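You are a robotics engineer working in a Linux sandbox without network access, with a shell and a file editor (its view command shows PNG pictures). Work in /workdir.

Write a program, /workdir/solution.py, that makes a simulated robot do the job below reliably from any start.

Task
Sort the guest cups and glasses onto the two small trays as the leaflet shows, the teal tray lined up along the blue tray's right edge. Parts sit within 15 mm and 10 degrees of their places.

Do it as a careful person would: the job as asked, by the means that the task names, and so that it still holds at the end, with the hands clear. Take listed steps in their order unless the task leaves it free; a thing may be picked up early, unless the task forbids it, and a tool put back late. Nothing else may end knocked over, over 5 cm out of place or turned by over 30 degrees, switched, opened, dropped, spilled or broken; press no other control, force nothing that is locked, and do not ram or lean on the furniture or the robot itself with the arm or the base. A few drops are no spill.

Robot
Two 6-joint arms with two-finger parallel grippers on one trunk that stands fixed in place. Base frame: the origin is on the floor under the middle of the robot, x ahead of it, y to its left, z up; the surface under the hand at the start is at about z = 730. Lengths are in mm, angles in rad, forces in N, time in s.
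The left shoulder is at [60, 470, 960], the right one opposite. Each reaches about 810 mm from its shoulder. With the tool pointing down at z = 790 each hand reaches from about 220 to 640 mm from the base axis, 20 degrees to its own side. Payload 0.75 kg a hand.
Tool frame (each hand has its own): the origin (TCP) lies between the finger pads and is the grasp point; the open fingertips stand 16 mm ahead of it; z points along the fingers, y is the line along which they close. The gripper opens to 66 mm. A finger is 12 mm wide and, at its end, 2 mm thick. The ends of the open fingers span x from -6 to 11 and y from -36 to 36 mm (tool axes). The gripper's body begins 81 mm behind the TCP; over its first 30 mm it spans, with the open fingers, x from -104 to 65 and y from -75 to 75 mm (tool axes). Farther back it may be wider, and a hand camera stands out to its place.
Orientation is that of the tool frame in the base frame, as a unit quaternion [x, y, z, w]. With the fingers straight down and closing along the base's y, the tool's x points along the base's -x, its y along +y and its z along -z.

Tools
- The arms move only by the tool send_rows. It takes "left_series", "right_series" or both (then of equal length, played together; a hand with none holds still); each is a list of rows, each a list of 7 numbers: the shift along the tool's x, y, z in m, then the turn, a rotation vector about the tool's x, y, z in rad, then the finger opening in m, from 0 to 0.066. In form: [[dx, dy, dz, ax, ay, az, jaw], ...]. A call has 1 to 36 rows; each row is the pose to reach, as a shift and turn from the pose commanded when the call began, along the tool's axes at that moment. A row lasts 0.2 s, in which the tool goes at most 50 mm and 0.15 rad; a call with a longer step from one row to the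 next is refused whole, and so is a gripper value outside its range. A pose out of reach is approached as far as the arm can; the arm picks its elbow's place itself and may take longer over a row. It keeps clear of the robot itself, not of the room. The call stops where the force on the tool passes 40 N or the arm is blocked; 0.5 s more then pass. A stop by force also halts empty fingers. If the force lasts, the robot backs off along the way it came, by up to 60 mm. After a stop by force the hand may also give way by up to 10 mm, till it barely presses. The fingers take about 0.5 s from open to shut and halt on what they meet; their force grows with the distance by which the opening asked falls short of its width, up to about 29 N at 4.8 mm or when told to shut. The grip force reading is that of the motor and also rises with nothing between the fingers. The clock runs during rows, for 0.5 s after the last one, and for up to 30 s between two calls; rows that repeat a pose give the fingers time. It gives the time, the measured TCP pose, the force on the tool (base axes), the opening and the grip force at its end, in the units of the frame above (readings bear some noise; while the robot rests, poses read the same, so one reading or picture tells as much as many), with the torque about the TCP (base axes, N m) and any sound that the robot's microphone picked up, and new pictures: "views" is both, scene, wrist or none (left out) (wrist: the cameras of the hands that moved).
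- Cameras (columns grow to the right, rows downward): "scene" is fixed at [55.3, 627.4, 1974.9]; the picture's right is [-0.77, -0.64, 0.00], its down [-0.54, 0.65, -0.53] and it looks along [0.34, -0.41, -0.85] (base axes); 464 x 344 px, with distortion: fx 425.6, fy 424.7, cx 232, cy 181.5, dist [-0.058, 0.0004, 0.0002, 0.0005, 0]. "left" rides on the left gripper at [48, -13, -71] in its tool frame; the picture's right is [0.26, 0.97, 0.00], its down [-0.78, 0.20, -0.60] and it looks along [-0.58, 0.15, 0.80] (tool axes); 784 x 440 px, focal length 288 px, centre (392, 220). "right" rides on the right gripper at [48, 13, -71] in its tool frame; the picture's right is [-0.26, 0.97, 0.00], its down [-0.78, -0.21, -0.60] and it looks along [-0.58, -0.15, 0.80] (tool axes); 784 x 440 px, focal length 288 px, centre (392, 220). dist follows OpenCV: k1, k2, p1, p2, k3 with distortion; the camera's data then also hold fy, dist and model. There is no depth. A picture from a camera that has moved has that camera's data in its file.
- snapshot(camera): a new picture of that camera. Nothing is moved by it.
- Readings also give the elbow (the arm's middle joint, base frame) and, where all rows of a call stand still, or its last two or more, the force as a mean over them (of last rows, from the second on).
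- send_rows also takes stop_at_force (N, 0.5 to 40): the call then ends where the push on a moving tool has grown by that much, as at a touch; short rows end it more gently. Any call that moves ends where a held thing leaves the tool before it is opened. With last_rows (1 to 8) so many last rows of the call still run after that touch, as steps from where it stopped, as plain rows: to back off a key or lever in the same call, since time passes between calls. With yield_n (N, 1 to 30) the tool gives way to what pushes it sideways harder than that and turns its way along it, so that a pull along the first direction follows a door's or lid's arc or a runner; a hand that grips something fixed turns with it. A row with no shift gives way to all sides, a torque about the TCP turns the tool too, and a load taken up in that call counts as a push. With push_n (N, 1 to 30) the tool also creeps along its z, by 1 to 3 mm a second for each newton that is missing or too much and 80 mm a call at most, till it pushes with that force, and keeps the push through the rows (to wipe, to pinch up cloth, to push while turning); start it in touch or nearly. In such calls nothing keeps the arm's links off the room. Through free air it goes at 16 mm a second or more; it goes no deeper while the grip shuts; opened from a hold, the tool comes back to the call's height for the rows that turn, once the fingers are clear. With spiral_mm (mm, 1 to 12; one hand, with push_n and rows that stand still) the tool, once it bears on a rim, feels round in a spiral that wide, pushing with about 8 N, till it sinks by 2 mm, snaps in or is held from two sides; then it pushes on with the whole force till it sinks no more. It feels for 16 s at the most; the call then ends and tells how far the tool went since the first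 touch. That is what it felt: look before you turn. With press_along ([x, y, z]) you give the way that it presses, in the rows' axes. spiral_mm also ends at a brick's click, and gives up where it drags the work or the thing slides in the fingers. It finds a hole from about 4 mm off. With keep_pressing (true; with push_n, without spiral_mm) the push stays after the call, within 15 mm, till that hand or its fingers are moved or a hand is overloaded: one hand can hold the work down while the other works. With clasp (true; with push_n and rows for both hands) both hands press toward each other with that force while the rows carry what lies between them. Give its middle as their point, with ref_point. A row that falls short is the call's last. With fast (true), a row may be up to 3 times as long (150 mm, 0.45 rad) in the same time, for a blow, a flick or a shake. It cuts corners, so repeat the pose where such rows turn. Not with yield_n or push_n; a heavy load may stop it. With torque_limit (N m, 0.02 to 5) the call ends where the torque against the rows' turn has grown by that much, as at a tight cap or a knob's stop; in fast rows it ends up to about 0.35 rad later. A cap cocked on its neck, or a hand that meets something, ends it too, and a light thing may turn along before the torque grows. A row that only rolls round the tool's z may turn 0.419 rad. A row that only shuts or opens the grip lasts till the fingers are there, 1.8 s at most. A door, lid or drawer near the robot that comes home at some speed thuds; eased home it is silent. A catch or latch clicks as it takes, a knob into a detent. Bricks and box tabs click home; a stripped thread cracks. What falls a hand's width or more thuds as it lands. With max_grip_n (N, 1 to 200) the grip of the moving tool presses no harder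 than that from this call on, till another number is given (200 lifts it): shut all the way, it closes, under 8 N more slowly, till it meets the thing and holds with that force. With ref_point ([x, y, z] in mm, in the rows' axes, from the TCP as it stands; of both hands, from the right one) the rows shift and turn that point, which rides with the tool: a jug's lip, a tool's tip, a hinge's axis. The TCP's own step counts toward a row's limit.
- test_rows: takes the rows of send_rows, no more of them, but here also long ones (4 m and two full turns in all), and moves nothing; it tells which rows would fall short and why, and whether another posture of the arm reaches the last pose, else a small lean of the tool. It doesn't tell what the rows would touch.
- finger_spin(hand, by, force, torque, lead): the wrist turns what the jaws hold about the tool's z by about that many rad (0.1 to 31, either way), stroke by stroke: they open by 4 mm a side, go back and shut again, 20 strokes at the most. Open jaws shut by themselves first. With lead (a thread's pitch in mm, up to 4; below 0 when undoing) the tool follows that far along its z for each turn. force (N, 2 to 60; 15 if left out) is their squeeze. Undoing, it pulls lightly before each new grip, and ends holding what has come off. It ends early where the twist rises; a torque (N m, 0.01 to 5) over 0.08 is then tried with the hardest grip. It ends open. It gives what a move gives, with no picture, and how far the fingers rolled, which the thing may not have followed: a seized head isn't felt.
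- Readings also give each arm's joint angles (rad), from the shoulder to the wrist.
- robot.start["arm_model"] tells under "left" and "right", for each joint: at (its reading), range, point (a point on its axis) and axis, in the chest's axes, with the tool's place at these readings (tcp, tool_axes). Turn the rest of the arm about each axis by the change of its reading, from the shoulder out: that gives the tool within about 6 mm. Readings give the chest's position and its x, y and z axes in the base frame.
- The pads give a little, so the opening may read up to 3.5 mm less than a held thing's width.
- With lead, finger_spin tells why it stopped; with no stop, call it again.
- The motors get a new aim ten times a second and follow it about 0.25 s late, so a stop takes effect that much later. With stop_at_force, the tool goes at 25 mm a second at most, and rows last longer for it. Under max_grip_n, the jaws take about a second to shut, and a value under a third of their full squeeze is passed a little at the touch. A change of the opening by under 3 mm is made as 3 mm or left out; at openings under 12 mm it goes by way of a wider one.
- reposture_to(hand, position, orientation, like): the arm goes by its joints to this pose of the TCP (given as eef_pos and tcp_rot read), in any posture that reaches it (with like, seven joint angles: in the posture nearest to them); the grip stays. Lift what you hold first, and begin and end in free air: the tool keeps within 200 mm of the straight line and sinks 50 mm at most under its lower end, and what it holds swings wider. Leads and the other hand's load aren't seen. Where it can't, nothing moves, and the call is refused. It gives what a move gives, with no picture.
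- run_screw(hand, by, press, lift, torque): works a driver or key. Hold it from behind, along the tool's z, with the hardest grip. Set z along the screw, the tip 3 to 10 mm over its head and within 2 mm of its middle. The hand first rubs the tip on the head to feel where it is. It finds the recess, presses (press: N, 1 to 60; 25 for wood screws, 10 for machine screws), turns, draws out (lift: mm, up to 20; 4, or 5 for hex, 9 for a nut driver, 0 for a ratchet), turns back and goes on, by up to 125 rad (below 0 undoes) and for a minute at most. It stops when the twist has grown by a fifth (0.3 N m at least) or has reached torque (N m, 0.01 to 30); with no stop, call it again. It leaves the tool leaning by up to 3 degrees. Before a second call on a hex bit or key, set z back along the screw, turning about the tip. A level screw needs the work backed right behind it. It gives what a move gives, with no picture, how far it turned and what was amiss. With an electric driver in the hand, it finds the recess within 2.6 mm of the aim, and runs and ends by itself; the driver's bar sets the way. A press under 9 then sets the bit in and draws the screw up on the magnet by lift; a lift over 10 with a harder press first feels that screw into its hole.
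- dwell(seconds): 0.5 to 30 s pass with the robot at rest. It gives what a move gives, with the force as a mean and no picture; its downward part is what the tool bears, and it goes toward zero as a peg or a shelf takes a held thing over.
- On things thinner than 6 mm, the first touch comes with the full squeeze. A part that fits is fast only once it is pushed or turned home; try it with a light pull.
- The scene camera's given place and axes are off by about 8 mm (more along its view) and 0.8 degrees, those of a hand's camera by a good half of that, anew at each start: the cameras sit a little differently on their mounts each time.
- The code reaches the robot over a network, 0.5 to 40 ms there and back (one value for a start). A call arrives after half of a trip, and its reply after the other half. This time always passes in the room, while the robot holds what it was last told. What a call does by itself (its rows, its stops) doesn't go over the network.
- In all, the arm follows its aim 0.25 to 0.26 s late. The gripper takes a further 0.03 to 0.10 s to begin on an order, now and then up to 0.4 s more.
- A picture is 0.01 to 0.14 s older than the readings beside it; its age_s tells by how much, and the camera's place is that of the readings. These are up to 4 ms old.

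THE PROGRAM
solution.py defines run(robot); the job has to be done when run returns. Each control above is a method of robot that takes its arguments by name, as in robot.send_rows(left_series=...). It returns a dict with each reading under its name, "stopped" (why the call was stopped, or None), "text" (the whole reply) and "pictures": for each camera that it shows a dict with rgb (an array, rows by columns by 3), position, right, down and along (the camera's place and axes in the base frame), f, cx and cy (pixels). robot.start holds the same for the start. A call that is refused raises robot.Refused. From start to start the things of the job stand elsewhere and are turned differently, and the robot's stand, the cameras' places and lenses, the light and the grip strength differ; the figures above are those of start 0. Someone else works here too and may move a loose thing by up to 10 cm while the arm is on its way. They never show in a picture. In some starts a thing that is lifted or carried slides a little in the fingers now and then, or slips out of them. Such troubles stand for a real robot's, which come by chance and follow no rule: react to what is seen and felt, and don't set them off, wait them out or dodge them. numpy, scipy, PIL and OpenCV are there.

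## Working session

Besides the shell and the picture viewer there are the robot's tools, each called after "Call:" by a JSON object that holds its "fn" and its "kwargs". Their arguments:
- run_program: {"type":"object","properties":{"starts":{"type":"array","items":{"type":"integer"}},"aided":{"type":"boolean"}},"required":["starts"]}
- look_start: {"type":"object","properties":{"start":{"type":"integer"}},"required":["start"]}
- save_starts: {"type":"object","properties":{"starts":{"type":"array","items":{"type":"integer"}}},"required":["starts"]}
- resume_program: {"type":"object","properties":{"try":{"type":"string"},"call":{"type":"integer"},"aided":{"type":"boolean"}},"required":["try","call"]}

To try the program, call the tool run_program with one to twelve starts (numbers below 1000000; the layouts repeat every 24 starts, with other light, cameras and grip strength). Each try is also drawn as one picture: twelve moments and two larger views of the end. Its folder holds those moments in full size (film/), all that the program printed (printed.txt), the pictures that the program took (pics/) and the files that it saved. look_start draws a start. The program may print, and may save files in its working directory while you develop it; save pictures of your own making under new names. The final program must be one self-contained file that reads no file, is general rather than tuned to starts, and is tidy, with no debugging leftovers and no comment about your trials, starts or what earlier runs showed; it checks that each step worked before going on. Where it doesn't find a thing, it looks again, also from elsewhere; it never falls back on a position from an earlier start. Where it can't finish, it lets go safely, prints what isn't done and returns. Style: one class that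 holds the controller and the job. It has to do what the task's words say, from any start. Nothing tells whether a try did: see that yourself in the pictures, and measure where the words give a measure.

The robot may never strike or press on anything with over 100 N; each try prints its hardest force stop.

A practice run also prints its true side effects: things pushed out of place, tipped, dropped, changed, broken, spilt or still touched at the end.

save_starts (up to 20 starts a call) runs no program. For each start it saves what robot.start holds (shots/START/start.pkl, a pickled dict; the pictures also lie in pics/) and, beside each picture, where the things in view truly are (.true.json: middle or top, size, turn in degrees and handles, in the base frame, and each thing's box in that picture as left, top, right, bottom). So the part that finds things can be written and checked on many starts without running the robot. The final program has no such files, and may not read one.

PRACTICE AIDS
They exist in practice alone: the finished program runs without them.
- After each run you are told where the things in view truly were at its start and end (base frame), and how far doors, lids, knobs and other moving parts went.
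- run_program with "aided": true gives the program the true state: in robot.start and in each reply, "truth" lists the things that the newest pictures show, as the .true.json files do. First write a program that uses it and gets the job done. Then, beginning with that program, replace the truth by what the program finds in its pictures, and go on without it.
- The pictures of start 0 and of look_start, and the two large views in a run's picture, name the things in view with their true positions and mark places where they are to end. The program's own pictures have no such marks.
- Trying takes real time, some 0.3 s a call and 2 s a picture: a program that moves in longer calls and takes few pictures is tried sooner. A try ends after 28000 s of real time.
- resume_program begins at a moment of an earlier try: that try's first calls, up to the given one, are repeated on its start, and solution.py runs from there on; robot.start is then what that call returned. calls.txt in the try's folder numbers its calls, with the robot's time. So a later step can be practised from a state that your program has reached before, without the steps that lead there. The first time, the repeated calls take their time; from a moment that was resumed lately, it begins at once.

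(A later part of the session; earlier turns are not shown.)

```bash
cd /workdir && cat src/a_head* src/b_see*
```

```text
"""Sort the guest cups and glasses onto the two trays as the leaflet shows.

The hands first survey the table, which also calibrates the arms against their own
pictures. The teal tray is then lined up with the blue one, and the vessels are moved one
by one in an order that leaves the fingers room. Units are mm, rad and N, in the base frame.
"""
import contextlib
import functools
import itertools
import math
from collections import Counter
from types import SimpleNamespace as Record

import cv2
import numpy as np
from scipy.linalg import block_diag
from scipy.ndimage import gaussian_filter1d
from scipy.optimize import linear_sum_assignment

# The things of the job.
TABLE_Z = 730.0
TRAY_SIZE, TRAY_CORNER, TRAY_LIP, TRAY_FLOOR = (255.0, 235.0), 22.0, 17.0, 4.0
SHAPES = {
    "cup": Record(radius=28.0, foot=20.5, height=72.0, opening=66.0),
    "tall": Record(radius=23.5, foot=21.0, height=100.0, opening=61.0),
    "dimpled": Record(radius=26.5, foot=19.0, height=56.0, opening=66.0),
}
NAMES = {"cup": "cup", "tall": "tall glass", "dimpled": "dimpled glass", "tray": "tray"}
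BOARD_LEAN, BOARD_SIZE = math.radians(10), (320.0, 420.0)
DRAWING_SIZE, DRAWING_HEIGHT, DRAWING_PITCH = (209.0, 192.0), 165.0, 196.0

# The leaflet: tray, kind and colour, and the place ahead and left of the tray's middle.
PLAN = [
    ("blue", "cup", "grey", 80, 74), ("blue", "cup", "green", 80, 0),
    ("blue", "cup", "black", 0, 74), ("blue", "cup", "blue", 0, 0),
    ("blue", "cup", "yellow", -80, 74), ("blue", "cup", "pink", -80, 0),
    ("blue", "tall", "clear", 80, -74), ("blue", "tall", "clear", 0, -74),
    ("blue", "tall", "clear", -80, -74),
    ("teal", "dimpled", "blue", 83, 0), ("teal", "dimpled", "blue", -83, 0),
    ("teal", "dimpled", "pink", 42, 74), ("teal", "dimpled", "pink", -42, -74),
    ("teal", "dimpled", "green", 42, -74), ("teal", "dimpled", "green", -42, 74),
    ("teal", "dimpled", "orange", 0, 0),
]
TRAY_PITCH = 241.0
PLACE_TOLERANCE, JOB_TOLERANCE = 9.0, 15.0
ROUNDS = 10

# Colours as log(R/G), log(B/G) and log(G), each relative to the table's white.
TRAY_HUES = {"blue": (-0.08, 0.24), "teal": (-0.41, 0.10)}
COLOURS = {
    "cup": {"grey": (-0.03, 0.06, -0.6), "green": (-0.32, -0.32, -0.6), "black": (0.04, -0.02, -1.9),
            "blue": (-0.36, 0.57, -1.1), "yellow": (0.11, -0.72, -0.3), "pink": (0.33, -0.06, -0.75)},
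    "tall": {"clear": (0.0, 0.0, -0.15)},
    "dimpled": {"blue": (-0.035, 0.023, -0.2), "pink": (0.03, 0.0, -0.2),
                "green": (-0.05, -0.06, -0.2), "orange": (0.08, -0.155, -0.2)},
}

# The hand, in tool axes. A finger's y counts outward from half the opening.
OPEN = 66.0
FINGER = [  # sections: z, least and most x, least and most y
    (16.5, -2.3, 8.1, 0.0, 2.8), (-22.0, -16.0, 15.5, 3.5, 19.0), (-35.0, -21.0, 22.0, 5.0, 24.0),
    (-45.0, -25.0, 31.0, 6.0, 27.0), (-56.0, -27.0, 29.0, 7.0, 27.0), (-72.0, -18.0, 22.0, 5.0, 27.0),
]
FINGER_EDGES = [  # the straight edges that the hand's camera sees against the room
    ((-2.33, 0.15, 15.0), (-20.72, 5.29, -35.0), 14),
    ((8.14, 2.76, 15.0), (15.54, 18.91, -22.0), 14),
    ((-1.0, 0.0, 16.32), (6.0, 0.09, 16.51), 4),
]
HAND_BOXES = [  # opposite corners: rail, wrist, top bracket, camera
    ((-33, -75, -102), (30, 75, -72)), ((-32, -32, -200), (28, 32, -102)),
    ((-104, -24, -136), (-33, 24, -88)), ((28, -28, -100), (65, 28, -62)),
]

# The arms.
JOINTS = [0, 1, 3, 4, 5, 6]
ARM_LENGTH, HAND_LENGTH = 606.0, 200.0
LOWEST_UPPER_ARM = 0.165  # its slope a little before the shoulder's end stop
NEAREST_X = 262.0  # of an upright tool at the table's height; any nearer, the hand meets the robot's base
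ERROR_SPREAD = np.array([0.015, 0.01, 0.015, 0.045, 0.035, 0.035,  # joint zeros
                         5.0, 3.0, 2.0, 0.01, 0.01,  # the shoulder's shift and tilt
                         0.003, 0.003])  # the camera's tilt
JOINT_SAG = np.array([0.0, 0.022, 0.009, 0.0, 0.001, 0.0])  # with the wrist 500 mm out
JOINT_FRICTION = np.array([0.0043, 0.0135, 0.0087, 0.001, 0.004, 0.003])
FAST, SLOW = 30.0, 8.0  # mm a row

# Where the left hand looks from: x, y, z, azimuth and tilt (degrees). The right one mirrors it.
SURVEY = [(310, 190, 1000, -45, 0), (310, 130, 910, -20, 10), (290, 370, 1000, -5, 0),
          (460, 400, 1000, 0, 0), (590, 390, 960, -5, 12), (660, 330, 915, -13, 35),
          (470, 220, 930, 10, 15),
          (540, 150, 920, -33, 30), (430, 170, 1020, -10, 0)]
TRAY_STATIONS = [(400, 170, 980, -10, 0), (330, 190, 980, -45, 0)]
AREA = (200.0, 860.0, -580.0, 580.0)  # the part of the table that is searched: x from, to, y from, to
LEAST_SUPPORT, CLEAR_SUPPORT = 0.3, 0.55  # shares of a thing's outline that show where it is thought to be

# Handling.
GRIPS = np.array([  # tilt in degrees, depth under the rim, how far toward the fingertips, cost
    (-15, 8, 1, 0.5), (0, 7, 0, 0.0), (12, 8, 1, 0.02), (22, 9, 2, 0.1), (31, 10, 3, 0.25), (39, 11, 4, 0.5),
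    (45, 12, 4, 0.8), (50, 11, 6, 1.2), (54, 7, 9, 2.5), (58, 7, 17, 8.0),
])
GRIP_FORCE, PINCH_OPENING = 18.0, 36.0
HOVER, HEADROOM, LONGEST_SLIDE, CARRY_HEIGHT = 35.0, 15.0, 12.0, 120.0
REST = (290.0, 370.0, 1000.0)
TILTS, AZIMUTHS = np.radians(GRIPS[:, 0]), np.radians(np.arange(-80, 81, 10))
BLOCKED, STOPOVER_COST, MISHAP_COST = 1000.0, 3.0, 4.0


def rotation(vector):
    return cv2.Rodrigues(np.asarray(vector, float))[0]


def rotation_vector(matrix):
    return cv2.Rodrigues(np.ascontiguousarray(matrix[:3, :3]))[0].ravel()


def frame(position=(0, 0, 0), turn=(0, 0, 0)):
    """The 4x4 pose with this origin and rotation vector."""
    pose = np.eye(4)
    pose[:3, :3], pose[:3, 3] = rotation(turn), position
    return pose


def nudged(pose, shift, turn=(0, 0, 0)):
    """The pose shifted, and turned about its own origin, in base axes."""
    pose = pose.copy()
    pose[:3, :3] = rotation(turn) @ pose[:3, :3]
    pose[:3, 3] += shift
    return pose


def tool_pose(position, azimuth, tilt):
    """Fingers tilted from straight down toward the azimuth, closing along a level line."""
    return frame(position, (0, 0, azimuth)) @ frame(turn=(0, math.pi - tilt, 0))


def grip_pose(site, azimuth, tilt):
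    """The tool's pose round a vessel's rim."""
    depth, setback = (np.interp(tilt, TILTS, column) for column in GRIPS.T[1:3])
    point = site.state[:3] + (0, 0, site.shape.height - depth)
    return tool_pose(point, azimuth, tilt) @ frame((0, 0, -setback))


def approach(site, azimuth, tilt):
    """A pose to look at a vessel from, steeper than its grip, and the pose high above that grip."""
    above = grip_pose(site, azimuth, tilt)
    above[2, 3] = TABLE_Z + 145
    back = (HAND_LENGTH + 30) * math.sin(tilt) - HAND_LENGTH * math.sin(0.6 * tilt)
    position = above[:3, 3] - back * np.array([math.cos(azimuth), math.sin(azimuth), 0])
    return tool_pose(position, azimuth, 0.6 * tilt), above


def apply(pose, points):
    return np.asarray(points, float) @ pose[:3, :3].T + pose[:3, 3]


def ring(radius, z, count):
    angles = np.arange(count) * 2 * math.pi / count
    return np.column_stack([radius * np.cos(angles), radius * np.sin(angles), np.full(count, z)])


def rounded_box(size, corner, z):
    """Points along a rounded rectangle, anticlockwise."""
    points = []
    inner = np.array(size) / 2 - corner
    signs = [(1, 1), (-1, 1), (-1, -1), (1, -1), (1, 1)]
    for k in range(4):
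        angles = np.linspace(k, k + 1, 5) * math.pi / 2
        arc = corner * np.column_stack([np.cos(angles), np.sin(angles)])
        points += [inner * signs[k] + arc,
                   np.linspace(inner * signs[k], inner * signs[k + 1], 18)[1:-1] + arc[-1]]
    points = np.vstack(points)
    return np.column_stack([points, np.full(len(points), z)])


def sample(image, pixels, mode=cv2.INTER_LINEAR):
    """The image's values at a 2-d array of pixel positions; zero outside it."""
    return cv2.remap(image, np.clip(pixels, -9, 9999).astype(np.float32), None, mode)


def unknowns(value, spread, **fields):
    """A record whose state is estimated from pictures, starting at a guess."""
    value = np.array(value, float)
    return Record(state=value, guess=value.copy(), firmness=np.diag(np.power(spread, -2.0)), **fields)


def standing(position, yaw, spread, yaw_spread, **fields):
    """A thing that stands upright. Its state is the middle of its foot and its rotation vector."""
    return unknowns((*position, 0, 0, yaw), (spread, spread, 1e-3, 1e-5, 1e-5, yaw_spread), **fields)


def pose_of(thing):
    return frame(thing.state[:3], thing.state[3:])


class GuestSetSorter:
    """The controller of the two arms and their cameras, and the job."""

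    def __init__(self, robot):
        self.robot = robot
        self.reply = robot.start
        self.arms = [self._new_arm("left", 1), self._new_arm("right", -1)]
        self.trays = {}
        self.vessels = []
        self.board = None
        self.half_width = AREA[3]
        self.slides = 0
        self.mishaps = []

    # ---------------------------------------------------------------- the arms' geometry

    def _new_arm(self, name, side):
        model = self.robot.start["arm_model"][name]
        chest = np.array(self.robot.start["chest position"])
        home = frame(chest + model["tcp"])
        home[:3, :3] = rotation(rotation_vector(np.transpose(model["tool_axes"])))
        axes = np.array(model["axis"])[JOINTS]
        arm = unknowns(np.zeros(len(ERROR_SPREAD)), ERROR_SPREAD, name=name, side=side, home=home,
                       axes=axes / np.linalg.norm(axes, axis=1, keepdims=True),
                       points=chest + np.array(model["point"])[JOINTS],
                       zero=np.array(model["at"])[JOINTS], range=np.array(model["range"])[JOINTS].T,
                       lag=np.zeros(6), jaw=OPEN, held=None,
                       offset=np.zeros(3), white=None)
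        arm.shoulder = arm.points[1]
        arm.command = self._reading(arm).pose
        picture = self.robot.start["pictures"][name]
        camera = frame(picture["position"])
        axes = np.column_stack([picture["right"], picture["down"], picture["along"]])
        camera[:3, :3] = rotation(rotation_vector(axes))
        arm.mount = np.linalg.inv(arm.command) @ camera
        return arm

    def _reading(self, arm):
        x, y, z, w = self.reply[arm.name + "_tcp_rot"]
        sine = math.hypot(x, y, z)
        turn = np.array([x, y, z]) * 2 * math.atan2(sine, w) / max(sine, 1e-9)
        return Record(pose=frame(self.reply[arm.name + "_eef_pos"], turn),
                      joints=np.array(self.reply[arm.name + "_joint angles"])[JOINTS],
                      width=self.reply[arm.name + "_gripper_width"])

    @staticmethod
    def _chain(arm, joints):
        """The tool's pose by the arm's model, with a point and the axis of each joint."""
        pose, points, axes = np.eye(4), [], []
        for point, axis, angle in zip(arm.points, arm.axes, joints - arm.zero):
            points.append(apply(pose, point))
            axes.append(pose[:3, :3] @ axis)
            step = frame(turn=axis * angle)
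            step[:3, 3] = point - step[:3, :3] @ point
            pose = pose @ step
        return pose @ arm.home, np.array(points), np.array(axes)

    @staticmethod
    def _stand(arm, errors):
        """How the whole arm stands off its drawn place."""
        return frame(arm.shoulder + errors[6:9], (*errors[9:11], 0)) @ frame(-arm.shoulder)

    def _true_pose(self, arm, reading, errors):
        """Where the tool is for a reading, given the arm's errors."""
        bent = self._chain(arm, reading.joints + errors[:6])[0]
        straight = self._chain(arm, reading.joints)[0]
        return self._stand(arm, errors) @ bent @ np.linalg.inv(straight) @ reading.pose

    def _tool(self, arm):
        return nudged(self._true_pose(arm, self._reading(arm), arm.state), arm.offset)

    def _joints_for(self, arm, pose, joints):
        """The joint readings, near the given ones, at which the tool truly has this pose."""
        goal = np.linalg.inv(self._stand(arm, arm.state)) @ nudged(pose, -arm.offset)
        joints = joints + arm.state[:6]
        for _ in range(20):
            now, points, axes = self._chain(arm, joints)
            miss = np.r_[goal[:3, 3] - now[:3, 3], 200 * rotation_vector(goal @ np.linalg.inv(now))]
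            if np.abs(miss).max() < 0.05:
                return joints - arm.state[:6]
            slope = np.vstack([np.cross(axes, now[:3, 3] - points).T, 200 * axes.T])
            step = np.linalg.solve(slope.T @ slope + 20 * np.eye(6), slope.T @ miss)
            joints = joints + step / max(1.0, np.abs(step).max() / 0.3)
        raise RuntimeError(f"{pose[:3, 3].round()} is beyond the {arm.name} arm's reach")

    # ---------------------------------------------------------------- pictures

    def _new_view(self, arm):
        """A hand's latest picture; its state is what the camera lies off the calibrated arm."""
        picture = self.reply["pictures"][arm.name]
        rgb = picture["rgb"].astype(np.float32)
        log = np.log(cv2.GaussianBlur(rgb, (0, 0), 1.0) + 6)
        colour = np.dstack([log[..., 0] - log[..., 1], log[..., 2] - log[..., 1], log[..., 1]])
        view = unknowns(np.zeros(6), [1.2] * 3 + [0.004] * 3, arm=arm, rgb=rgb, colour=colour,
                        focal=picture["f"], centre=np.array([picture["cx"], picture["cy"]]),
                        reading=self._reading(arm), held=arm.held, open=np.pad(np.ones(np.subtract(rgb.shape[:2], 10), np.float32), 5))
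        if arm.white is not None:
            self._prepare(view)
        return view

    def _prepare(self, view):
        """Take out the camera's colour cast, and mark what the hand itself hides."""
        view.colour[..., :2] -= view.arm.white
        view.pose = self._camera(view, view.arm.state)
        self._hide(view, [np.vstack(pair) for sections in self._finger_sections(view.reading.width)
                          for pair in zip(sections, sections[1:])])

    def _hide(self, view, parts):
        """Mask convex parts, given by points in tool axes, out of a view."""
        hidden = np.zeros(view.open.shape, np.uint8)
        for part in parts:
            pixels = self._project(view, part, view.arm.mount)[0]
            cv2.fillConvexPoly(hidden, cv2.convexHull(pixels.round().astype(np.int32)), 1)
        view.open *= 1 - cv2.dilate(hidden, np.ones((9, 9), np.uint8))

    @staticmethod
    def _finger_sections(opening):
        return [[np.array([(x, side * (opening / 2 + y), z) for x in xs for y in ys])
                 for z, xs, ys in ((s[0], s[1:3], s[3:5]) for s in FINGER)] for side in (-1, 1)]

    def _camera(self, view, errors):
        tool = self._true_pose(view.arm, view.reading, errors)
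        pose = tool @ frame(turn=(*errors[11:13], 0)) @ view.arm.mount
        return nudged(pose, view.state[:3], view.state[3:])

    @staticmethod
    def _project(view, points, pose=None):
        """Pixels and depths of points."""
        pose = view.pose if pose is None else pose
< truncated lines 323-470 >
...), 0) + 20)
        if thing.kind in ("tall", "dimpled"):
            response = 19 * gaussian_filter1d(cuts.mean(2), 2.5, axis=1, order=2)
        else:
            red, green, blue = np.moveaxis(5 * gaussian_filter1d(cuts, 2, axis=1, order=1), 2, 0)
            response = np.sqrt(0.15 * green ** 2 + 4 * (red - green) ** 2 + 4 * (blue - green) ** 2)
        if thing.kind in ("tray", "board"):
            colours = self._profiles(view.colour, pixels, normals * scale, reach)
            like = self._likeness(colours, thing.hues[seen, None])
            response *= np.clip(2.5 * (np.roll(like, 6, 1) - np.roll(like, -6, 1)), 0, 1)
        response *= self._profiles(view.open, pixels, normals * scale, reach) > 0.5
        offsets, good = self._peaks(response, reach, 0.08)
        return Record(view=view, thing=thing, local=local[seen][good], normals=(normals / scale)[good],
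                      pixels=(pixels + normals * scale * offsets[:, None])[good],
                      count=int(seen.sum()), share=seen.mean(), hits=int((good & (np.abs(offsets) < 1.2)).sum()))

    def _adjust(self, views, things, reaches, loose=()):
        """Fit the things' places to the edges seen, and with them any loose views and arms."""
        blocks = [*things, *loose]
        ends = np.cumsum([len(block.state) for block in blocks])
        slots = {id(block): np.arange(end - len(block.state), end) for block, end in zip(blocks, ends)}
        guess = np.concatenate([block.guess for block in blocks])
        firmness = block_diag(*(block.firmness for block in blocks))
        for reach in reaches:
            found = [self._edges(view, thing, reach) for view in views for thing in things]
            links = {id(view): self._error_effects(view) for view in views if id(view.arm) in slots}
            for _ in range(3):
                state = np.concatenate([block.state for block in blocks])
                matrix, vector = firmness.copy(), firmness @ (state - guess)
                for edges in filter(None, found):
                    view, pose = edges.view, pose_of(edges.thing)
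                    points = apply(pose, edges.local)
                    pixels, slopes = self._slopes(view, points, edges.normals, view.pose)
                    miss = ((pixels - edges.pixels) * edges.normals).sum(1)
                    by_view = -np.hstack([slopes, np.cross(points - view.pose[:3, 3], slopes)])
                    rows = {id(edges.thing): np.hstack([slopes, np.cross(points - pose[:3, 3], slopes)])}
                    if id(view) in slots:
                        rows[id(view)] = by_view
                    if id(view) in links:
                        rows[id(view.arm)] = by_view @ links[id(view)]
                    rows, columns = np.hstack([*rows.values()]), np.concatenate([slots[key] for key in rows])
                    weighted = rows.T / (1 + (4 * miss / reach) ** 2) / max(1.0, reach / 4) ** 2
                    matrix[np.ix_(columns, columns)] += weighted @ rows
                    vector[columns] += weighted @ miss
                state -= np.linalg.solve(matrix, vector)
                for block in blocks:
                    block.state = state[slots[id(block)]]
                for view in views:
                    if id(view) in slots:
                        view.pose = self._camera(view, view.arm.state)

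    def _error_effects(self, view):
        """How each of its arm's errors shifts and turns a view's camera."""
        columns = []
        for step in np.diag(ERROR_SPREAD / 10):
            pose = self._camera(view, view.arm.state + step)
            turn = rotation_vector(pose @ np.linalg.inv(view.pose))
            columns.append(np.r_[pose[:3, 3] - view.pose[:3, 3], turn] / step.sum())
        return np.transpose(columns)

    @staticmethod
    def _worth(view, points):
        """How well a view resolves level detail at these points, from 0 to 1."""
        rays = points - view.pose[:3, 3]
        depth = np.maximum(rays @ view.pose[:3, 2], 25.0)
        steepness = -rays[..., 2] / np.linalg.norm(rays, axis=-1)
        return np.clip(view.focal / depth * steepness / 0.7, 0, 1) ** 2

    def _support(self, views, thing):
        """The share of a thing's outline that shows where it is expected, and how well it is seen."""
        hits, seen = 0.0, 1e-6
        for edges in filter(None, (self._edges(view, thing, 3) for view in views)):
            top = thing.state[2] + (thing.shape.height if thing.kind in SHAPES else TRAY_LIP)
            worth = edges.share * self._worth(edges.view, np.array([*thing.state[:2], top]))
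            hits, seen = hits + worth * edges.hits / edges.count, seen + worth
        return hits / seen, seen

    # ---------------------------------------------------------------- finding things

    @staticmethod
    def _grid(step, z):
        x, y = np.meshgrid(np.arange(AREA[0], AREA[1], step), np.arange(AREA[2], AREA[3], step), indexing="ij")
        return np.dstack([x, y, np.full_like(x, z)])

    def _hue_map(self, views, points, hue):
        """How much these points have a hue, as a mean over the views that show them."""
        total, count = 0.0, 1e-3
        for view in views:
            pixels, depth = self._project(view, points)
            seen = sample(view.open, pixels) * (depth > 25)
            total = total + seen * self._likeness(sample(view.colour, pixels), hue)
            count = count + seen
        return total / count

    def _find_tray(self, views, name):
        step = 5.0
        grid = self._grid(step, TABLE_Z + TRAY_LIP)
        like = self._hue_map(views, grid, TRAY_HUES[name]).astype(np.float32)
        offsets = np.dstack(np.mgrid[-44:45, -44:45]) * step
        best = (-np.inf,)
        for yaw in np.radians(np.arange(-42, 43, 3)):
            outside = (np.abs(offsets @ rotation((0, 0, yaw))[:2, :2]) - np.divide(TRAY_SIZE, 2)).max(2)
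            kernel = np.where(outside < 0, 1.0, -1.0 * (outside < 30))
            score = cv2.filter2D(like, -1, kernel / (outside < 0).sum(), borderType=cv2.BORDER_CONSTANT)
            peak = np.unravel_index(score.argmax(), score.shape)
            best = max(best, (score[peak], *grid[peak][:2], yaw))
        hues = np.tile(TRAY_HUES[name], (len(rounded_box(TRAY_SIZE, TRAY_CORNER, 0)), 1))
        return standing((*best[1:3], TABLE_Z), best[3], 30, 0.1, kind="tray", colour=name, hues=hues)

    def _find_board(self, views):
        """The leaflet's board, by the two trays drawn on it."""
        x, y, yaw = (a.ravel() for a in np.meshgrid(np.arange(660, 920, 15), np.arange(-240, 300, 15),
                                                    np.radians([-12, -6, 0, 6, 12])))
        score = 0.0
        for side, name in ((1, "blue"), (-1, "teal")):
            for margin, sign in ((-24, 1), (24, -1)):
                spots = apply(self._drawing(side), rounded_box(np.add(DRAWING_SIZE, margin), 25, 0)[::5])
                cos, sin = np.cos(yaw)[:, None], np.sin(yaw)[:, None]
                points = np.dstack([x[:, None] + cos * spots[:, 0] - sin * spots[:, 1],
                                    y[:, None] + sin * spots[:, 0] + cos * spots[:, 1],
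                                    TABLE_Z + spots[:, 2] + 0 * cos])
                score = score + sign * self._hue_map(views, points, TRAY_HUES[name]).mean(1)
        best = np.argmax(score)
        hues = np.repeat([TRAY_HUES["blue"], TRAY_HUES["teal"]], len(rounded_box(DRAWING_SIZE, 25, 0)), 0)
        return standing((x[best], y[best], TABLE_Z), yaw[best], 30, 0.1, kind="board", hues=hues)

    def _rim_map(self, views, kind):
        """For each spot of the table, how well the views show such a vessel's rim above it."""
        step, shape = 2.0, SHAPES[kind]
        grid = self._grid(step, TABLE_Z + shape.height + 1)
        total, weight = 0.0, 0.15
        for view in views:
            pixels, depth = self._project(view, grid)
            shade = view.rgb.min(2) if kind == "cup" else view.rgb.mean(2)
            plane = sample(np.log(cv2.GaussianBlur(shade, (0, 0), 0.7) + 20), pixels)
            seen = sample(view.open, pixels) * (depth > 25).astype(np.float32)
            hits, tries = np.zeros_like(plane), np.zeros_like(plane)

            def moved(image, offset):
                return cv2.warpAffine(image, np.float32([[1, 0, -offset[1] / step], [0, 1, -offset[0] / step]]),
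                                      image.shape[::-1])

            for direction in ring(1.0, 0.0, 24)[:12, :2]:
                before, beyond = moved(plane, -3.5 * direction), moved(plane, 3.5 * direction)
                for side in (1, -1):
                    rise = side * (beyond - before) / 2 if kind == "cup" else np.minimum(before, beyond) - plane
                    offset = side * direction * (shape.radius - 1)
                    hits += moved(np.clip(rise / 0.1, 0, 1) * seen, offset)
                    tries += moved(seen, offset)
            worth = self._worth(view, grid) * (tries / 24) ** 2
            total = total + worth * cv2.dilate(hits / np.maximum(tries, 8), np.ones((2, 2), np.uint8), anchor=(0, 0))
            weight = weight + worth
        return grid[..., :2] + step / 2, total / weight

    def _new_vessel(self, kind, spot, colour=None):
        """A vessel that stands about there, on the table or on a tray."""
        on_tray = any(self._outside(pose_of(tray), (*spot[:2], 0)) < 0 for tray in self.trays.values())
        return standing((*spot[:2], TABLE_Z + TRAY_FLOOR * on_tray), 0, 4, 1e-5,
                        kind=kind, shape=SHAPES[kind], colour=colour, on_tray=on_tray)

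    def _colour_of(self, views, vessel):
        """A vessel's colour against the table's; for a glass, the tint seen through both walls."""
        shape, pose, samples = vessel.shape, pose_of(vessel), []
        cup = vessel.kind == "cup"
        inner = np.vstack([ring(shape.foot * 0.6, shape.height * h, 8) for h in (0.2, 0.35, 0.5, 0.65)])
        outer = np.vstack([ring(shape.radius + r, 0, 24) for r in (15, 30)])
        for view in views:
            found = []
            for points, but in ((apply(pose, inner), vessel), (apply(pose, outer), None)):
                eye = view.pose[:3, 3]
                ground = eye + (points - eye) * ((TABLE_Z - eye[2]) / np.minimum(points[:, 2:] - eye[2], -1))
                seen = self._unhidden(view, points if cup and but else ground, but, tuple(SHAPES))
                colours = sample(view.colour, self._project(view, points)[0][None])[0][seen]
                if not (cup and but):
                    colours = colours[(np.abs(colours[:, :2]).max(1) < 0.2) & self._unclipped(colours, view.arm.white)]
                found.append(np.median(colours, axis=0) if len(colours) >= 8 else None)
            if found[0] is not None and found[1] is not None:
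                samples.append(found[0] - found[1])
        return np.median(samples, axis=0) if samples else None

    def _candidates(self, views, kind):
        """The spots where a vessel of this kind seems to stand, fitted and rated."""
        spots, score = self._rim_map(views, kind)
        found = []
        for _ in range(sum(row[1] == kind for row in PLAN) + 4):
            for vessel in self.vessels + found:
                score[np.linalg.norm(spots - vessel.state[:2], axis=2) < 35] = 0
            peak = np.unravel_index(score.argmax(), score.shape)
            if score[peak] < 0.2:
                break
            vessel = self._new_vessel(kind, spots[peak])
            self._adjust(views, [vessel], (8, 5, 3))
            vessel.rating = (score[peak] + self._support(views, vessel)[0]) / 2 - 0.15 * (kind == "cup")
            found.append(vessel)
        return found

    def _missing(self, kind):
        """The leaflet's colours for a kind of vessel that no vessel has been given yet."""
        named = Counter(vessel.colour for vessel in self.vessels if vessel.kind == kind)
        return list((Counter(row[2] for row in PLAN if row[1] == kind) - named).elements())

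    def _add_vessels(self, views):
        """Add the best-rated candidates that leave each other room, up to as many as the leaflet has."""
        wanted = {kind: len(self._missing(kind)) - sum(v.kind == kind and not v.colour for v in self.vessels)
                  for kind in SHAPES}
        candidates = [vessel for kind in SHAPES if wanted[kind] for vessel in self._candidates(views, kind)]
        for vessel in sorted(candidates, key=lambda vessel: -vessel.rating):
            clear = all(math.dist(vessel.state[:2], other.state[:2]) > 42 for other in self.vessels)
            if wanted[vessel.kind] and clear and vessel.rating > LEAST_SUPPORT:
                wanted[vessel.kind] -= 1
                self.vessels.append(vessel)

    def _find_vessels(self, views, expected):
        """Confirm the expected vessels and search for the rest. A new glass, which has little colour
        to tell it by, has to show clearly once the views have been fitted to all vessels."""
        def confirmed():
            return [vessel for vessel in self.vessels if self._support(views, vessel)[0]
                    > (LEAST_SUPPORT if vessel.colour or vessel.kind == "cup" else CLEAR_SUPPORT)]

        self.vessels = expected
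        for vessel in expected:
            self._adjust(views, [vessel], (8, 5, 3))
        for _ in range(2):
            self.vessels = confirmed()
            self._add_vessels(views)
            self._adjust(views, [*self.trays.values(), *self.vessels], (5, 3, 3), views + self.arms)
        self.vessels = confirmed()

    def _name_colours(self, views, expected):
        """Share out the missing colours among the new vessels; drop those that match none.

        A tray drowns the tint of a glass on it, so that one is named after the nearest expected glass."""
        for kind, references in COLOURS.items():
            names = self._missing(kind)
            vessels = [vessel for vessel in self.vessels if vessel.kind == kind and not vessel.colour]
            scale = (0.3, 0.3, 1.2) if kind == "cup" else (0.05, 0.06, 1.0)
            misfit = np.zeros((len(vessels), len(names)))
            for row, vessel in zip(misfit, vessels):
                colour = None if vessel.on_tray and kind != "cup" else self._colour_of(views, vessel)
                for column, name in enumerate(names):
                    distances = [math.dist(other.state[:2], vessel.state[:2]) for other in expected
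                                 if (other.kind, other.colour) == (kind, name)]
                    row[column] = (min([*distances, 450]) / 500 if colour is None else
                                   np.linalg.norm((colour - references[name]) / scale))
            for row, column in zip(*linear_sum_assignment(misfit ** 2)):
                if misfit[row, column] < 1.3:
                    vessels[row].colour = names[column]
        self.vessels = [vessel for vessel in self.vessels if vessel.colour]
```

```bash
cd /workdir && sed -n 1,200p src/b_see.py
```

```text
    # ---------------------------------------------------------------- pictures

    def _new_view(self, arm):
        """A hand's latest picture; its state is what the camera lies off the calibrated arm."""
        picture = self.reply["pictures"][arm.name]
        rgb = picture["rgb"].astype(np.float32)
        log = np.log(cv2.GaussianBlur(rgb, (0, 0), 1.0) + 6)
        colour = np.dstack([log[..., 0] - log[..., 1], log[..., 2] - log[..., 1], log[..., 1]])
        view = unknowns(np.zeros(6), [1.2] * 3 + [0.004] * 3, arm=arm, rgb=rgb, colour=colour,
                        focal=picture["f"], centre=np.array([picture["cx"], picture["cy"]]),
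                        reading=self._reading(arm), held=arm.held, open=np.pad(np.ones(np.subtract(rgb.shape[:2], 10), np.float32), 5))
        if arm.white is not None:
            self._prepare(view)
        return view

    def _prepare(self, view):
        """Take out the camera's colour cast, and mark what the hand itself hides."""
        view.colour[..., :2] -= view.arm.white
        view.pose = self._camera(view, view.arm.state)
        self._hide(view, [np.vstack(pair) for sections in self._finger_sections(view.reading.width)
                          for pair in zip(sections, sections[1:])])

    def _hide(self, view, parts):
        """Mask convex parts, given by points in tool axes, out of a view."""
        hidden = np.zeros(view.open.shape, np.uint8)
        for part in parts:
            pixels = self._project(view, part, view.arm.mount)[0]
            cv2.fillConvexPoly(hidden, cv2.convexHull(pixels.round().astype(np.int32)), 1)
        view.open *= 1 - cv2.dilate(hidden, np.ones((9, 9), np.uint8))

    @staticmethod
    def _finger_sections(opening):
        return [[np.array([(x, side * (opening / 2 + y), z) for x in xs for y in ys])
                 for z, xs, ys in ((s[0], s[1:3], s[3:5]) for s in FINGER)] for side in (-1, 1)]

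    def _camera(self, view, errors):
        tool = self._true_pose(view.arm, view.reading, errors)
        pose = tool @ frame(turn=(*errors[11:13], 0)) @ view.arm.mount
        return nudged(pose, view.state[:3], view.state[3:])

    @staticmethod
    def _project(view, points, pose=None):
        """Pixels and depths of points."""
        pose = view.pose if pose is None else pose
        local = (points - pose[:3, 3]) @ pose[:3, :3]
        depth = np.maximum(local[..., 2], 3.0)
        return view.focal * local[..., :2] / depth[..., None] + view.centre, depth

    def _normals(self, view, points, tangents, inward, pose=None):
        """Pixels of outline points, their outward normals in the picture, and their depths."""
        pixels, depth = self._project(view, points, pose)
        along = self._project(view, points + 0.01 * tangents, pose)[0] - pixels
        normals = along[:, ::-1] * [1, -1] / (np.linalg.norm(along, axis=1, keepdims=True) + 1e-9)
        inside = self._project(view, points + 0.01 * inward, pose)[0] - pixels
        normals[(normals * inside).sum(1) > 0] *= -1
        return pixels, normals, depth

    @staticmethod
    def _profiles(image, pixels, normals, reach):
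        """Cuts across an outline, in half steps of the normals, with a margin for filters."""
        steps = np.arange(-reach - 4, reach + 4.1, 0.5)
        line = pixels[:, None] + normals[:, None] * steps[:, None]
        aside = (normals[:, ::-1] * [1, -1])[:, None]
        return sum(sample(image, line + k * aside, cv2.INTER_CUBIC) for k in (-1, 0, 1)) / 3

    @staticmethod
    def _peaks(response, reach, least):
        """Offset of the strongest response along each cut, and whether it is a real peak."""
        response = response[:, 8:-8]
        steps = np.arange(-reach, reach + 0.1, 0.5)
        best = np.argmax(response * (1 - 0.4 * (steps / reach) ** 2), axis=1).clip(1, len(steps) - 2)
        a, b, c = (response[np.arange(len(best)), best + k] for k in (-1, 0, 1))
        offsets = steps[best] + np.clip(0.25 * (a - c) / np.minimum(a - 2 * b + c, -1e-6), -0.5, 0.5)
        return offsets, (b > least) & (b >= a) & (b >= c)

    def _slopes(self, view, points, normals, pose):
        """How fast each point's pixel moves along its normal as the point moves in space."""
        pixels, depth = self._project(view, points, pose)
        rows = np.column_stack([normals * view.focal, -(normals * (pixels - view.centre)).sum(1)])
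        return pixels, rows / depth[:, None] @ pose[:3, :3].T

    @staticmethod
    def _unclipped(colours, white=0.0):
        """Which of these colours have no channel so bright that the camera clips it."""
        return colours[:, 2] + np.maximum((colours[:, :2] + white).max(1), 0) < math.log(250)

    def _calibrate_camera(self, arm, views):
        """Find the camera's place on the hand from the fingers' edges, and the table's white."""
        view = views[0]
        backdrop = np.percentile([v.rgb.max(2) for v in views], 80, axis=0).astype(np.float32)
        points, tangents = [], []
        for side in ((1, -1, 1), (1, 1, 1)):
            for start, end, count in FINGER_EDGES:
                line = np.linspace(start, end, count + 2)[1:-1] + (0, view.reading.width / 2, 0)
                points.append(line * side)
                tangents.append(np.tile(np.subtract(end, start) * side, (count, 1)))
        points, tangents = np.vstack(points), np.vstack(tangents)
        inward = np.sign(points[:, 1:2]) * (0, view.reading.width / 2 + 5, 0) + (3, 0, -5) - points
        state, prior = np.zeros(6), np.diag((0.3 / np.array([4.0] * 3 + [0.006] * 3)) ** 2)
        for reach in (40, 25, 10, 5, 3):
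            pose = nudged(arm.mount, state[:3], state[3:])
            pixels, normals, _ = self._normals(view, points, tangents, inward, pose)
            cuts = np.maximum(self._profiles(backdrop, pixels, normals, reach), 40)
            offsets, good = self._peaks(gaussian_filter1d(cuts, 2, axis=1, order=1), reach, 6)
            good &= pixels[:, 1] < backdrop.shape[0] - 10
            seen = pixels + normals * offsets[:, None]
            for _ in range(4):
                pose = nudged(arm.mount, state[:3], state[3:])
                pixels, slopes = self._slopes(view, points, normals, pose)
                miss = ((pixels - seen) * normals).sum(1)
                rows = -np.hstack([slopes, np.cross(points - pose[:3, 3], slopes)])
                weighted = rows.T * good / (1 + (4 * miss / reach) ** 2)
                state -= np.linalg.solve(weighted @ rows + prior, weighted @ miss + prior @ state)
        if (good & (np.abs(miss) < 1)).sum() < 0.5 * len(points):
            raise RuntimeError(f"the {arm.name} camera does not show the fingers clearly")
        arm.mount = nudged(arm.mount, state[:3], state[3:])
        colours = np.vstack([v.colour[:150:4, ::4].reshape(-1, 3) for v in views])
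        colours = colours[self._unclipped(colours)]
        arm.white = np.median(colours[colours[:, 2] >= np.median(colours[:, 2]), :2], axis=0)
        for view in views:
            self._prepare(view)

    # ---------------------------------------------------------------- fitting outlines

    @staticmethod
    def _likeness(colour, hue):
        return np.exp(-((colour[..., :2] - hue) ** 2).sum(-1) / (2 * 0.1 ** 2))

    def _outline(self, thing, eye):
        """Points of a thing's outline in its own frame, their tangents and inward directions."""
        def loop(points):
            return points, np.roll(points, -1, 0) - np.roll(points, 1, 0), points.mean(0) - points

        if thing.kind == "tray":
            return loop(rounded_box(TRAY_SIZE, TRAY_CORNER, TRAY_LIP))
        if thing.kind == "board":
            flat = rounded_box(DRAWING_SIZE, 25.0, 0.0)
            loops = [loop(apply(self._drawing(side), flat)) for side in (1, -1)]
            return tuple(np.vstack(part) for part in zip(*loops))
        shape = thing.shape
        if thing.kind != "cup":
            return loop(ring(shape.radius - 1, shape.height, 40))
        eye = apply(np.linalg.inv(pose_of(thing)), eye)
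        rim = loop(ring(shape.radius, shape.height - 0.5, 48))
        taper = (shape.radius - shape.foot) / shape.height
        facing = (shape.foot + taper * eye[2]) / max(math.hypot(*eye[:2]), 1e-6)
        bearing = math.atan2(eye[1], eye[0])
        far = np.cos(np.arctan2(rim[0][:, 1], rim[0][:, 0]) - bearing) < facing
        parts = [tuple(part[far] for part in rim)]
        for side in (-1, 1) if facing < 0.9 else ():
            angle = bearing + side * math.acos(facing)
            radial = np.array([math.cos(angle), math.sin(angle), 0])
            heights = np.linspace(0.2, 0.92, 8)[:, None] * shape.height
            parts.append((radial * (shape.foot + taper * heights) + heights * (0, 0, 1),
                          np.tile(radial * taper + (0, 0, 1), (8, 1)), np.tile(-radial, (8, 1))))
        return tuple(np.vstack(part) for part in zip(*parts))

    @staticmethod
    def _drawing(side):
        """The frame, on the leaflet's board, of the blue (1) or teal (-1) tray's drawing."""
        return (frame(turn=(0, BOARD_LEAN - math.pi / 2, 0))
                @ frame((DRAWING_HEIGHT, side * DRAWING_PITCH / 2, 0)))

    def _unhidden(self, view, points, but=None, kinds=("cup",)):
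        """Which points the camera sees past the hand and past vessels of these kinds."""
        pixels, depth = self._project(view, points)
        seen = (depth > 25) & (sample(view.open, pixels[None])[0] > 0.99)
        eye = view.pose[:3, 3]
        rays = points - eye
        for other in self.vessels:
            if other is but or other is view.held or other.kind not in kinds:
                continue
            top = other.state[2] + other.shape.height
            first = np.clip((top - eye[2]) / np.minimum(rays[:, 2], -1e-6), 0, 1)
            nearest = rays[:, :2] @ (other.state[:2] - eye[:2]) / ((rays[:, :2] ** 2).sum(1) + 1e-9)
            passing = eye + rays * np.clip(nearest, first, 1)[:, None]
            gap = np.linalg.norm(passing[:, :2] - other.state[:2], axis=1)
            seen &= (gap > other.shape.radius + 1) | (passing[:, 2] > top + 1)
        return seen

    def _edges(self, view, thing, reach):
        """Search a picture across a thing's expected outline; None if little of it is in view."""
        local, tangents, inward = self._outline(thing, view.pose[:3, 3])
        pose = pose_of(thing)
        points = apply(pose, local)
        seen = self._unhidden(view, points, thing)
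        if seen.sum() < 8:
            return None
        pixels, normals, depth = self._normals(view, points[seen], tangents[seen] @ pose[:3, :3].T,
                                               inward[seen] @ pose[:3, :3].T)
        scale = np.maximum(1.0, 0.5 * view.focal / depth)[:, None]
        cuts = np.log(np.maximum(self._profiles(view.rgb, pixels, normals * scale, reach), 0) + 20)
        if thing.kind in ("tall", "dimpled"):
            response = 19 * gaussian_filter1d(cuts.mean(2), 2.5, axis=1, order=2)
        else:
            red, green, blue = np.moveaxis(5 * gaussian_filter1d(cuts, 2, axis=1, order=1), 2, 0)
            response = np.sqrt(0.15 * green ** 2 + 4 * (red - green) ** 2 + 4 * (blue - green) ** 2)
        if thing.kind in ("tray", "board"):
            colours = self._profiles(view.colour, pixels, normals * scale, reach)
            like = self._likeness(colours, thing.hues[seen, None])
```

```bash
cd /workdir && cat src/c_plan.py src/d_move.py
```

```text
    # ---------------------------------------------------------------- planning

    def _hand_points(self, opening):
        """Points all over the hand, in tool axes."""
        points = []
        for sections in self._finger_sections(opening):
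            for lower, upper in zip(sections, sections[1:]):
                corners = np.linspace(lower, upper, 4)
                points += [corners.reshape(-1, 3), (corners[:, 1] + corners[:, 3]) / 2]
        for low, high in HAND_BOXES:
            axes = [np.linspace(a, b, math.ceil((b - a) / 18) + 1) for a, b in zip(low, high)]
            box = np.stack(np.meshgrid(*axes), axis=-1).reshape(-1, 3)
            points.append(box[((box == low) | (box == high)).any(1)])
        return np.vstack(points)

    def _in_reach(self, arm, poses):
        """Whether the arm can hold its tool in these poses, off the base and with elbow and wrist still bent."""
        rear = poses[..., 0, 3] - 100 * poses[..., 0, 2] - 45 * np.abs(poses[..., 0, 1])
        ahead = rear + 0.8 * (poses[..., 2, 3] - TABLE_Z) > NEAREST_X
        poses = np.linalg.inv(self._stand(arm, arm.state)) @ poses
        pointing = poses[..., :3, 2]
        wrist = poses[..., :3, 3] - HAND_LENGTH * pointing - arm.shoulder
        span, out = np.linalg.norm(wrist, axis=-1), np.linalg.norm(wrist[..., :2], axis=-1)
        slope, bend = np.arcsin(wrist[..., 2] / span), np.arccos(np.minimum(span / ARM_LENGTH, 1))
        pitch = np.arctan2(pointing[..., 2], (pointing[..., :2] * wrist[..., :2]).sum(-1) / out)
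        return (ahead & (bend > 0.2) & (out > 180) & (slope + bend + arm.state[1] > LOWEST_UPPER_ARM)
                & (np.abs(slope - bend - pitch - 1.15) < 0.9))

    @staticmethod
    def _room_to(vessel, points):
        """The gap that each set of points leaves to a vessel, on their way straight down."""
        aside = np.linalg.norm(points[..., :2] - vessel.state[:2], axis=-1) - vessel.shape.radius
        return np.maximum(aside, points[..., 2] - vessel.state[2] - vessel.shape.height).min(-1)

    def _room_to_fixtures(self, points):
        """The gap that each set of points leaves to the leaflet's board and to the workplace's sides."""
        gaps = self.half_width - np.abs(points[..., 1])
        if self.board:
            local = apply(np.linalg.inv(pose_of(self.board) @ frame(turn=(0, BOARD_LEAN, 0))), points)
            outside = [-local[..., 0], np.abs(local[..., 1]) - BOARD_SIZE[1] / 2, local[..., 2] - BOARD_SIZE[0]]
            gaps = np.minimum(gaps, np.max(outside, axis=0) - 6)
        return gaps.min(-1)

    @staticmethod
    def _outside(tray_pose, points):
        """How far points lie outside a tray's outline, seen from above."""
        beyond = np.abs(apply(np.linalg.inv(tray_pose), points)[..., :2]) - np.divide(TRAY_SIZE, 2) + TRAY_CORNER
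        return np.linalg.norm(np.maximum(beyond, 0), axis=-1) + np.minimum(beyond.max(-1), 0) - TRAY_CORNER

    def _places(self, tolerance=PLACE_TOLERANCE):
        """The leaflet's places, each with the vessel that already stands there, if any."""
        places = []
        for tray, kind, colour, ahead, left in PLAN:
            place = self._site(self.trays[tray], (ahead, left, TRAY_FLOOR), kind)
            place.colour = colour
            place.vessel = next((vessel for vessel in self.vessels if self._suits(vessel, place)
                                 and math.dist(vessel.state[:2], place.state[:2]) < tolerance), None)
            places.append(place)
        return places

    @staticmethod
    def _site(tray, spot, kind):
        """A spot for a vessel, given in a tray's frame or, with no tray, on the table."""
        return Record(tray=tray, spot=spot, kind=kind, shape=SHAPES[kind],
                      state=apply(pose_of(tray), spot) if tray else np.array(spot))

    @staticmethod
    def _suits(vessel, place):
        return (vessel.kind, vessel.colour) == (place.kind, place.colour)

    def _free_spots(self, keep_clear=()):
        """Roomy spots on the table before the trays, the most central first."""
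        x, y = np.meshgrid(np.arange(295.0, 420, 20), np.arange(-440.0, 441, 20))
        spots = np.column_stack([x.ravel(), y.ravel(), np.full(x.size, TABLE_Z)])
        for pose in [pose_of(tray) for tray in self.trays.values()] + list(keep_clear):
            spots = spots[self._outside(pose, spots) > 45]
        for vessel in self.vessels:
            spots = spots[np.linalg.norm(spots[:, :2] - vessel.state[:2], axis=1) > 100]
        return spots[np.argsort(np.abs(spots[:, 1]) + spots[:, 0])]

    def _grips_at(self, site, others):
        """For every tilt and azimuth of the hand at a site: its cost by arm, and its gap to nearby others."""
        poses = np.array([[grip_pose(site, azimuth, tilt) for azimuth in AZIMUTHS] for tilt in TILTS])
        points = self._hand_points(site.shape.opening) @ np.swapaxes(poses[..., :3, :3], -1, -2)
        points += poses[..., None, :3, 3]
        raised = poses.copy()
        raised[..., 2, 3] += CARRY_HEIGHT
        cost = self._squeeze(self._room_to_fixtures(points)) + GRIPS[:, 3:]
        for spot, tilt in self.mishaps:
            if math.dist(spot, site.state[:2]) < 30:
                cost[TILTS == tilt] += MISHAP_COST
        costs = []
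        for arm in self.arms:
            bearing = math.atan2(*(site.state[:2] - arm.shoulder[:2])[::-1])
            reached = self._in_reach(arm, poses) & self._in_reach(arm, raised)
            costs.append(cost + 0.1 * (AZIMUTHS - bearing) ** 2 + BLOCKED * ~reached)
        points = points[..., points[..., 2].min((0, 1)) < TABLE_Z + SHAPES["tall"].height + 25, :]
        gaps, standing_there = {}, any(site is vessel for vessel in self.vessels)
        for key, other in others.items():
            distance = math.dist(site.state[:2], other.state[:2])
            if other is not site and distance < 200:
                apart = np.inf if standing_there else distance - site.shape.radius - other.shape.radius
                gaps[key] = np.minimum(self._room_to(other, points), apart)
        return np.array(costs), gaps

    @staticmethod
    def _squeeze(gap):
        """The cost of passing something this closely."""
        return (np.maximum(14 - gap, 0) / 5) ** 2 + BLOCKED * (gap < 2)

    def _grip_costs(self, grips, present):
        costs, gaps = grips
        return costs + self._squeeze(np.min([gaps[key] for key in present] + [np.full(costs.shape[1:], 99.0)], axis=0))

    def _best_transfer(self, vessel, sites, without=None):
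        """The cheapest way to take a vessel to one of these sites right now, or None if all are blocked."""
        others = {k: other for k, other in enumerate(self.vessels) if other is not vessel and other is not without}
        take, *puts = (self._grip_costs(grips, grips[1])
                       for grips in (self._grips_at(site, others) for site in (vessel, *sites)))
        totals = np.array([take[..., None] + put[..., None, :] for put in puts])
        for index in np.argsort(totals, axis=None)[:min((totals < BLOCKED).sum(), 200)]:
            site, arm, tilt, first, second = np.unravel_index(index, totals.shape)
            way = Record(site=sites[site], arm=self.arms[arm], tilt=TILTS[tilt], take=AZIMUTHS[first], put=AZIMUTHS[second])
            ends = (nudged(grip_pose(*end, way.tilt), (0, 0, CARRY_HEIGHT))
                    for end in ((vessel, way.take), (way.site, way.put)))
            if self._in_reach(way.arm, np.array(self._between(*ends, 20, 0.1))).all():
                return way
        return None

    def _order(self):
        """Vessels and their places in an order that leaves the hand room, each with the spot
        on the table where it changes hands or grips on the way, if it has to."""
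        places = self._places()
        things = dict(enumerate(self.vessels + [place for place in places if not place.vessel]))
        waiting = frozenset(k for k, vessel in enumerate(self.vessels)
                            if not any(place.vessel is vessel for place in places))
        empty = frozenset(things) - frozenset(range(len(self.vessels)))
        stopovers = [self._site(None, spot, "cup") for spot in self._free_spots()[:1]]
        grips = {k: self._grips_at(things[k], things) for k in waiting | empty}
        grips.update({-1: self._grips_at(site, things) for site in stopovers})

        @functools.cache
        def handling(key, present):
            return self._grip_costs(grips[key], present).min(2)

        def transfer(vessel, place, present):
            take, put, *rest = (handling(key, (present - {vessel}).intersection(grips[key][1]))
                                for key in (vessel, place, -1) if key in grips)
            return min([((take + put).min(), False)]
                       + [((take + stop).min() + (stop + put).min() + STOPOVER_COST, True) for stop in rest])

        def outlook(left, present):
            """The least that the remaining transfers can cost."""
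            vessels, vacant = sorted(left), sorted(empty - present)
            costs = np.array([[transfer(v, p, present - left)[0] if self._suits(things[v], things[p]) else 9 * BLOCKED
                               for p in vacant] for v in vessels]).reshape(len(vessels), len(vacant))
            return costs[linear_sum_assignment(costs)].sum()

        beam = {frozenset(range(len(self.vessels))): (0.0, [])}
        for _ in waiting:
            grown = {}
            for present, (cost, steps) in beam.items():
                for vessel, place in itertools.product(present & waiting, empty - present):
                    if self._suits(things[vessel], things[place]):
                        extra, stops = transfer(vessel, place, present)
                        after = present - {vessel} | {place}
                        if after not in grown or cost + extra < grown[after][0]:
                            step = (things[vessel], things[place], stopovers[0] if stops else None)
                            grown[after] = (cost + extra, steps + [step])
            ranked = sorted(grown, key=lambda after: grown[after][0] + outlook(after & waiting, after))
            beam = {after: grown[after] for after in ranked[:10]} or beam
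        return next(iter(beam.values()))[1]

    # ---------------------------------------------------------------- moving

    @staticmethod
    def _between(start, goal, step, turn_step):
        """Evenly spaced poses from after the start up to the goal."""
        shift, turn = goal[:3, 3] - start[:3, 3], rotation_vector(goal @ np.linalg.inv(start))
        count = math.ceil(max(np.linalg.norm(shift) / step, np.linalg.norm(turn) / turn_step, 1))
        return [nudged(start, shift * k / count, turn * k / count) for k in range(1, count + 1)]

    def _anchor(self, arm):
        """Command the pose that the arm stands in, so that later rows start from a known pose."""
        position, orientation, joints = (self.reply[arm.name + key] for key in ("_eef_pos", "_tcp_rot", "_joint angles"))
        arm.command = self._reading(arm).pose
        with contextlib.suppress(self.robot.Refused):
            self.reply = self.robot.reposture_to(hand=arm.name, position=position, orientation=orientation, like=joints)

    def _route(self, arm, goals, step):
        """What to command so that the tool truly passes through the goals, despite the joints' friction."""
        joints, aims = self._reading(arm).joints, []
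        for start, goal in zip([self._tool(arm), *goals], goals):
            for pose in self._between(start, goal, step, max(step, 15) / 300):
                before, joints = joints, self._joints_for(arm, pose, joints)
                load = math.dist(apply(pose, (0, 0, -HAND_LENGTH))[:2], arm.shoulder[:2]) / 500
                resting = joints - JOINT_SAG * load - arm.lag
                push = np.clip((joints - before) / 0.002, -1, 1)
                aims.append(resting + JOINT_FRICTION * (0.4 + 0.6 * load) * push)
        aims = np.clip([*aims, aims[-1], aims[-1], resting], arm.range[0] + 0.003, arm.range[1] - 0.003)
        return Record(arm=arm, commands=[self._chain(arm, aim)[0] for aim in aims], joints=joints, push=push)

    def _play(self, routes, free=True, **options):
        """Play the arms' routes together; in free air, learn from where they end.

        Raises RuntimeError if an arm stops short."""
        rows = [[pose for start, goal in zip([route.arm.command, *route.commands], route.commands)
                 for pose in self._between(start, goal, 49, 0.147)] for route in routes]
        length = max(map(len, rows))
        for first in range(0, length, 36):
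            last, series = min(first + 36, length), {}
            for route, poses in zip(routes, rows):
                poses = [poses[min(k, len(poses) - 1)] for k in range(first, last)]
                series[route.arm.name + "_series"] = [
                    np.r_[step[:3, 3] / 1000, rotation_vector(step), route.arm.jaw / 1000].tolist()
                    for step in np.linalg.inv(route.arm.command) @ np.array(poses)]
                route.arm.command = poses[-1]
            try:
                self.reply = self.robot.send_rows(**series, **(options if last == length else {}))
                reason = self.reply["stopped"] or ("out of reach" if "out of reach" in self.reply["text"] else None)
            except self.robot.Refused as refusal:
                reason = f"refused, {refusal}"
            if reason:
                for route in routes:
                    self._anchor(route.arm)
                raise RuntimeError(f"the arm stopped short: {reason}")
        for route in routes if free else ():
            miss = self._reading(route.arm).joints - route.joints
            route.arm.lag = np.clip(route.arm.lag + 0.5 * miss, -0.025, 0.025)

    def _move(self, arm, *goals, step=FAST, **options):
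        self._play([self._route(arm, goals, step)], **options)

    def _settle(self, arm, goal, tolerance=(3.0, 1.5, 3.0)):
        """Close in on a pose until the readings agree with it along each of the tool's axes."""
        for _ in range(3):
            if (np.abs((np.linalg.inv(goal) @ self._tool(arm))[:3, 3]) > tolerance).any():
                self._move(arm, goal, step=SLOW)

    def _grip(self, arm, opening, **options):
        """Open or shut the fingers in place, and return their opening."""
        arm.jaw = opening
        self._play([Record(arm=arm, commands=[arm.command] * 3)], free=False, **options)
        return self._reading(arm).width

    def _way_to(self, arm, goal):
        """Poses that take the hand, and what it holds, up over the vessels and clear of the board to a goal."""
        start = self._tool(arm)
        if math.dist(start[:2, 3], goal[:2, 3]) < 20 and np.abs(start - goal)[:3, :3].max() < 0.15:
            return [nudged(goal, (0, 0, max(start[2, 3] - goal[2, 3], 0))), goal]
        hand = self._hand_points(OPEN)
        if arm.held:
            hand = np.vstack([hand, apply(arm.held.in_hand, ring(arm.held.shape.radius, 0, 12))])
        obstacles = [vessel for vessel in self.vessels if vessel is not arm.held]
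        headroom = HEADROOM + (LONGEST_SLIDE if arm.held else 0)
        best = (-np.inf,)
        for back, height in itertools.product((0, 50, 100), np.arange(TABLE_Z + 45, TABLE_Z + 235, 10)):
            ends = [nudged(pose, (0, 0, max(height - pose[2, 3], 0))) for pose in (start, goal)]
            limit = max(start[0, 3], goal[0, 3]) - back
            inner = [nudged(pose, (min(limit - pose[0, 3], 0), 0, 0)) for pose in ends]
            corners = [ends[0], *inner, ends[1]] if back else ends
            poses = [pose for a, b in zip(corners, corners[1:]) for pose in self._between(a, b, 20, 0.2)]
            points = np.array([apply(pose, hand) for pose in [corners[0], *poses]])
            low = points[points[..., 2] < TABLE_Z + 140]
            fixtures = self._room_to_fixtures(points)
            room = min(points[..., 2].min() - TABLE_Z - TRAY_LIP,
                       fixtures.min() + max(headroom + 1 - min(fixtures[[0, -1]]), 0),
                       *(self._room_to(vessel, low) for vessel in obstacles if len(low)))
            if not self._in_reach(arm, np.array(poses)).all():
                room = min(room, 5) - 1
            if room > best[0]:
                best = (room, corners)
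            if room >= headroom:
                break
        return [*best[1], goal]

    def _rest(self, arm):
        """Take a hand back to its own side, well above the table."""
        goal = tool_pose((REST[0], arm.side * REST[1], REST[2]), 0, 0)
        if math.dist(self._tool(arm)[:3, 3], goal[:3, 3]) > 30:
            self._move(arm, *self._way_to(arm, goal))

    def _tour(self, stations):
        """Take both hands through mirrored stations, and return their pictures."""
        views = []
        for x, y, z, azimuth, tilt in stations:
            goals = [tool_pose((x, y * arm.side, z), math.radians(azimuth * arm.side), math.radians(tilt))
                     for arm in self.arms]
            self._play([self._route(arm, [goal], FAST) for arm, goal in zip(self.arms, goals)], views="wrist")
            views += [self._new_view(arm) for arm in self.arms]
        return views
```

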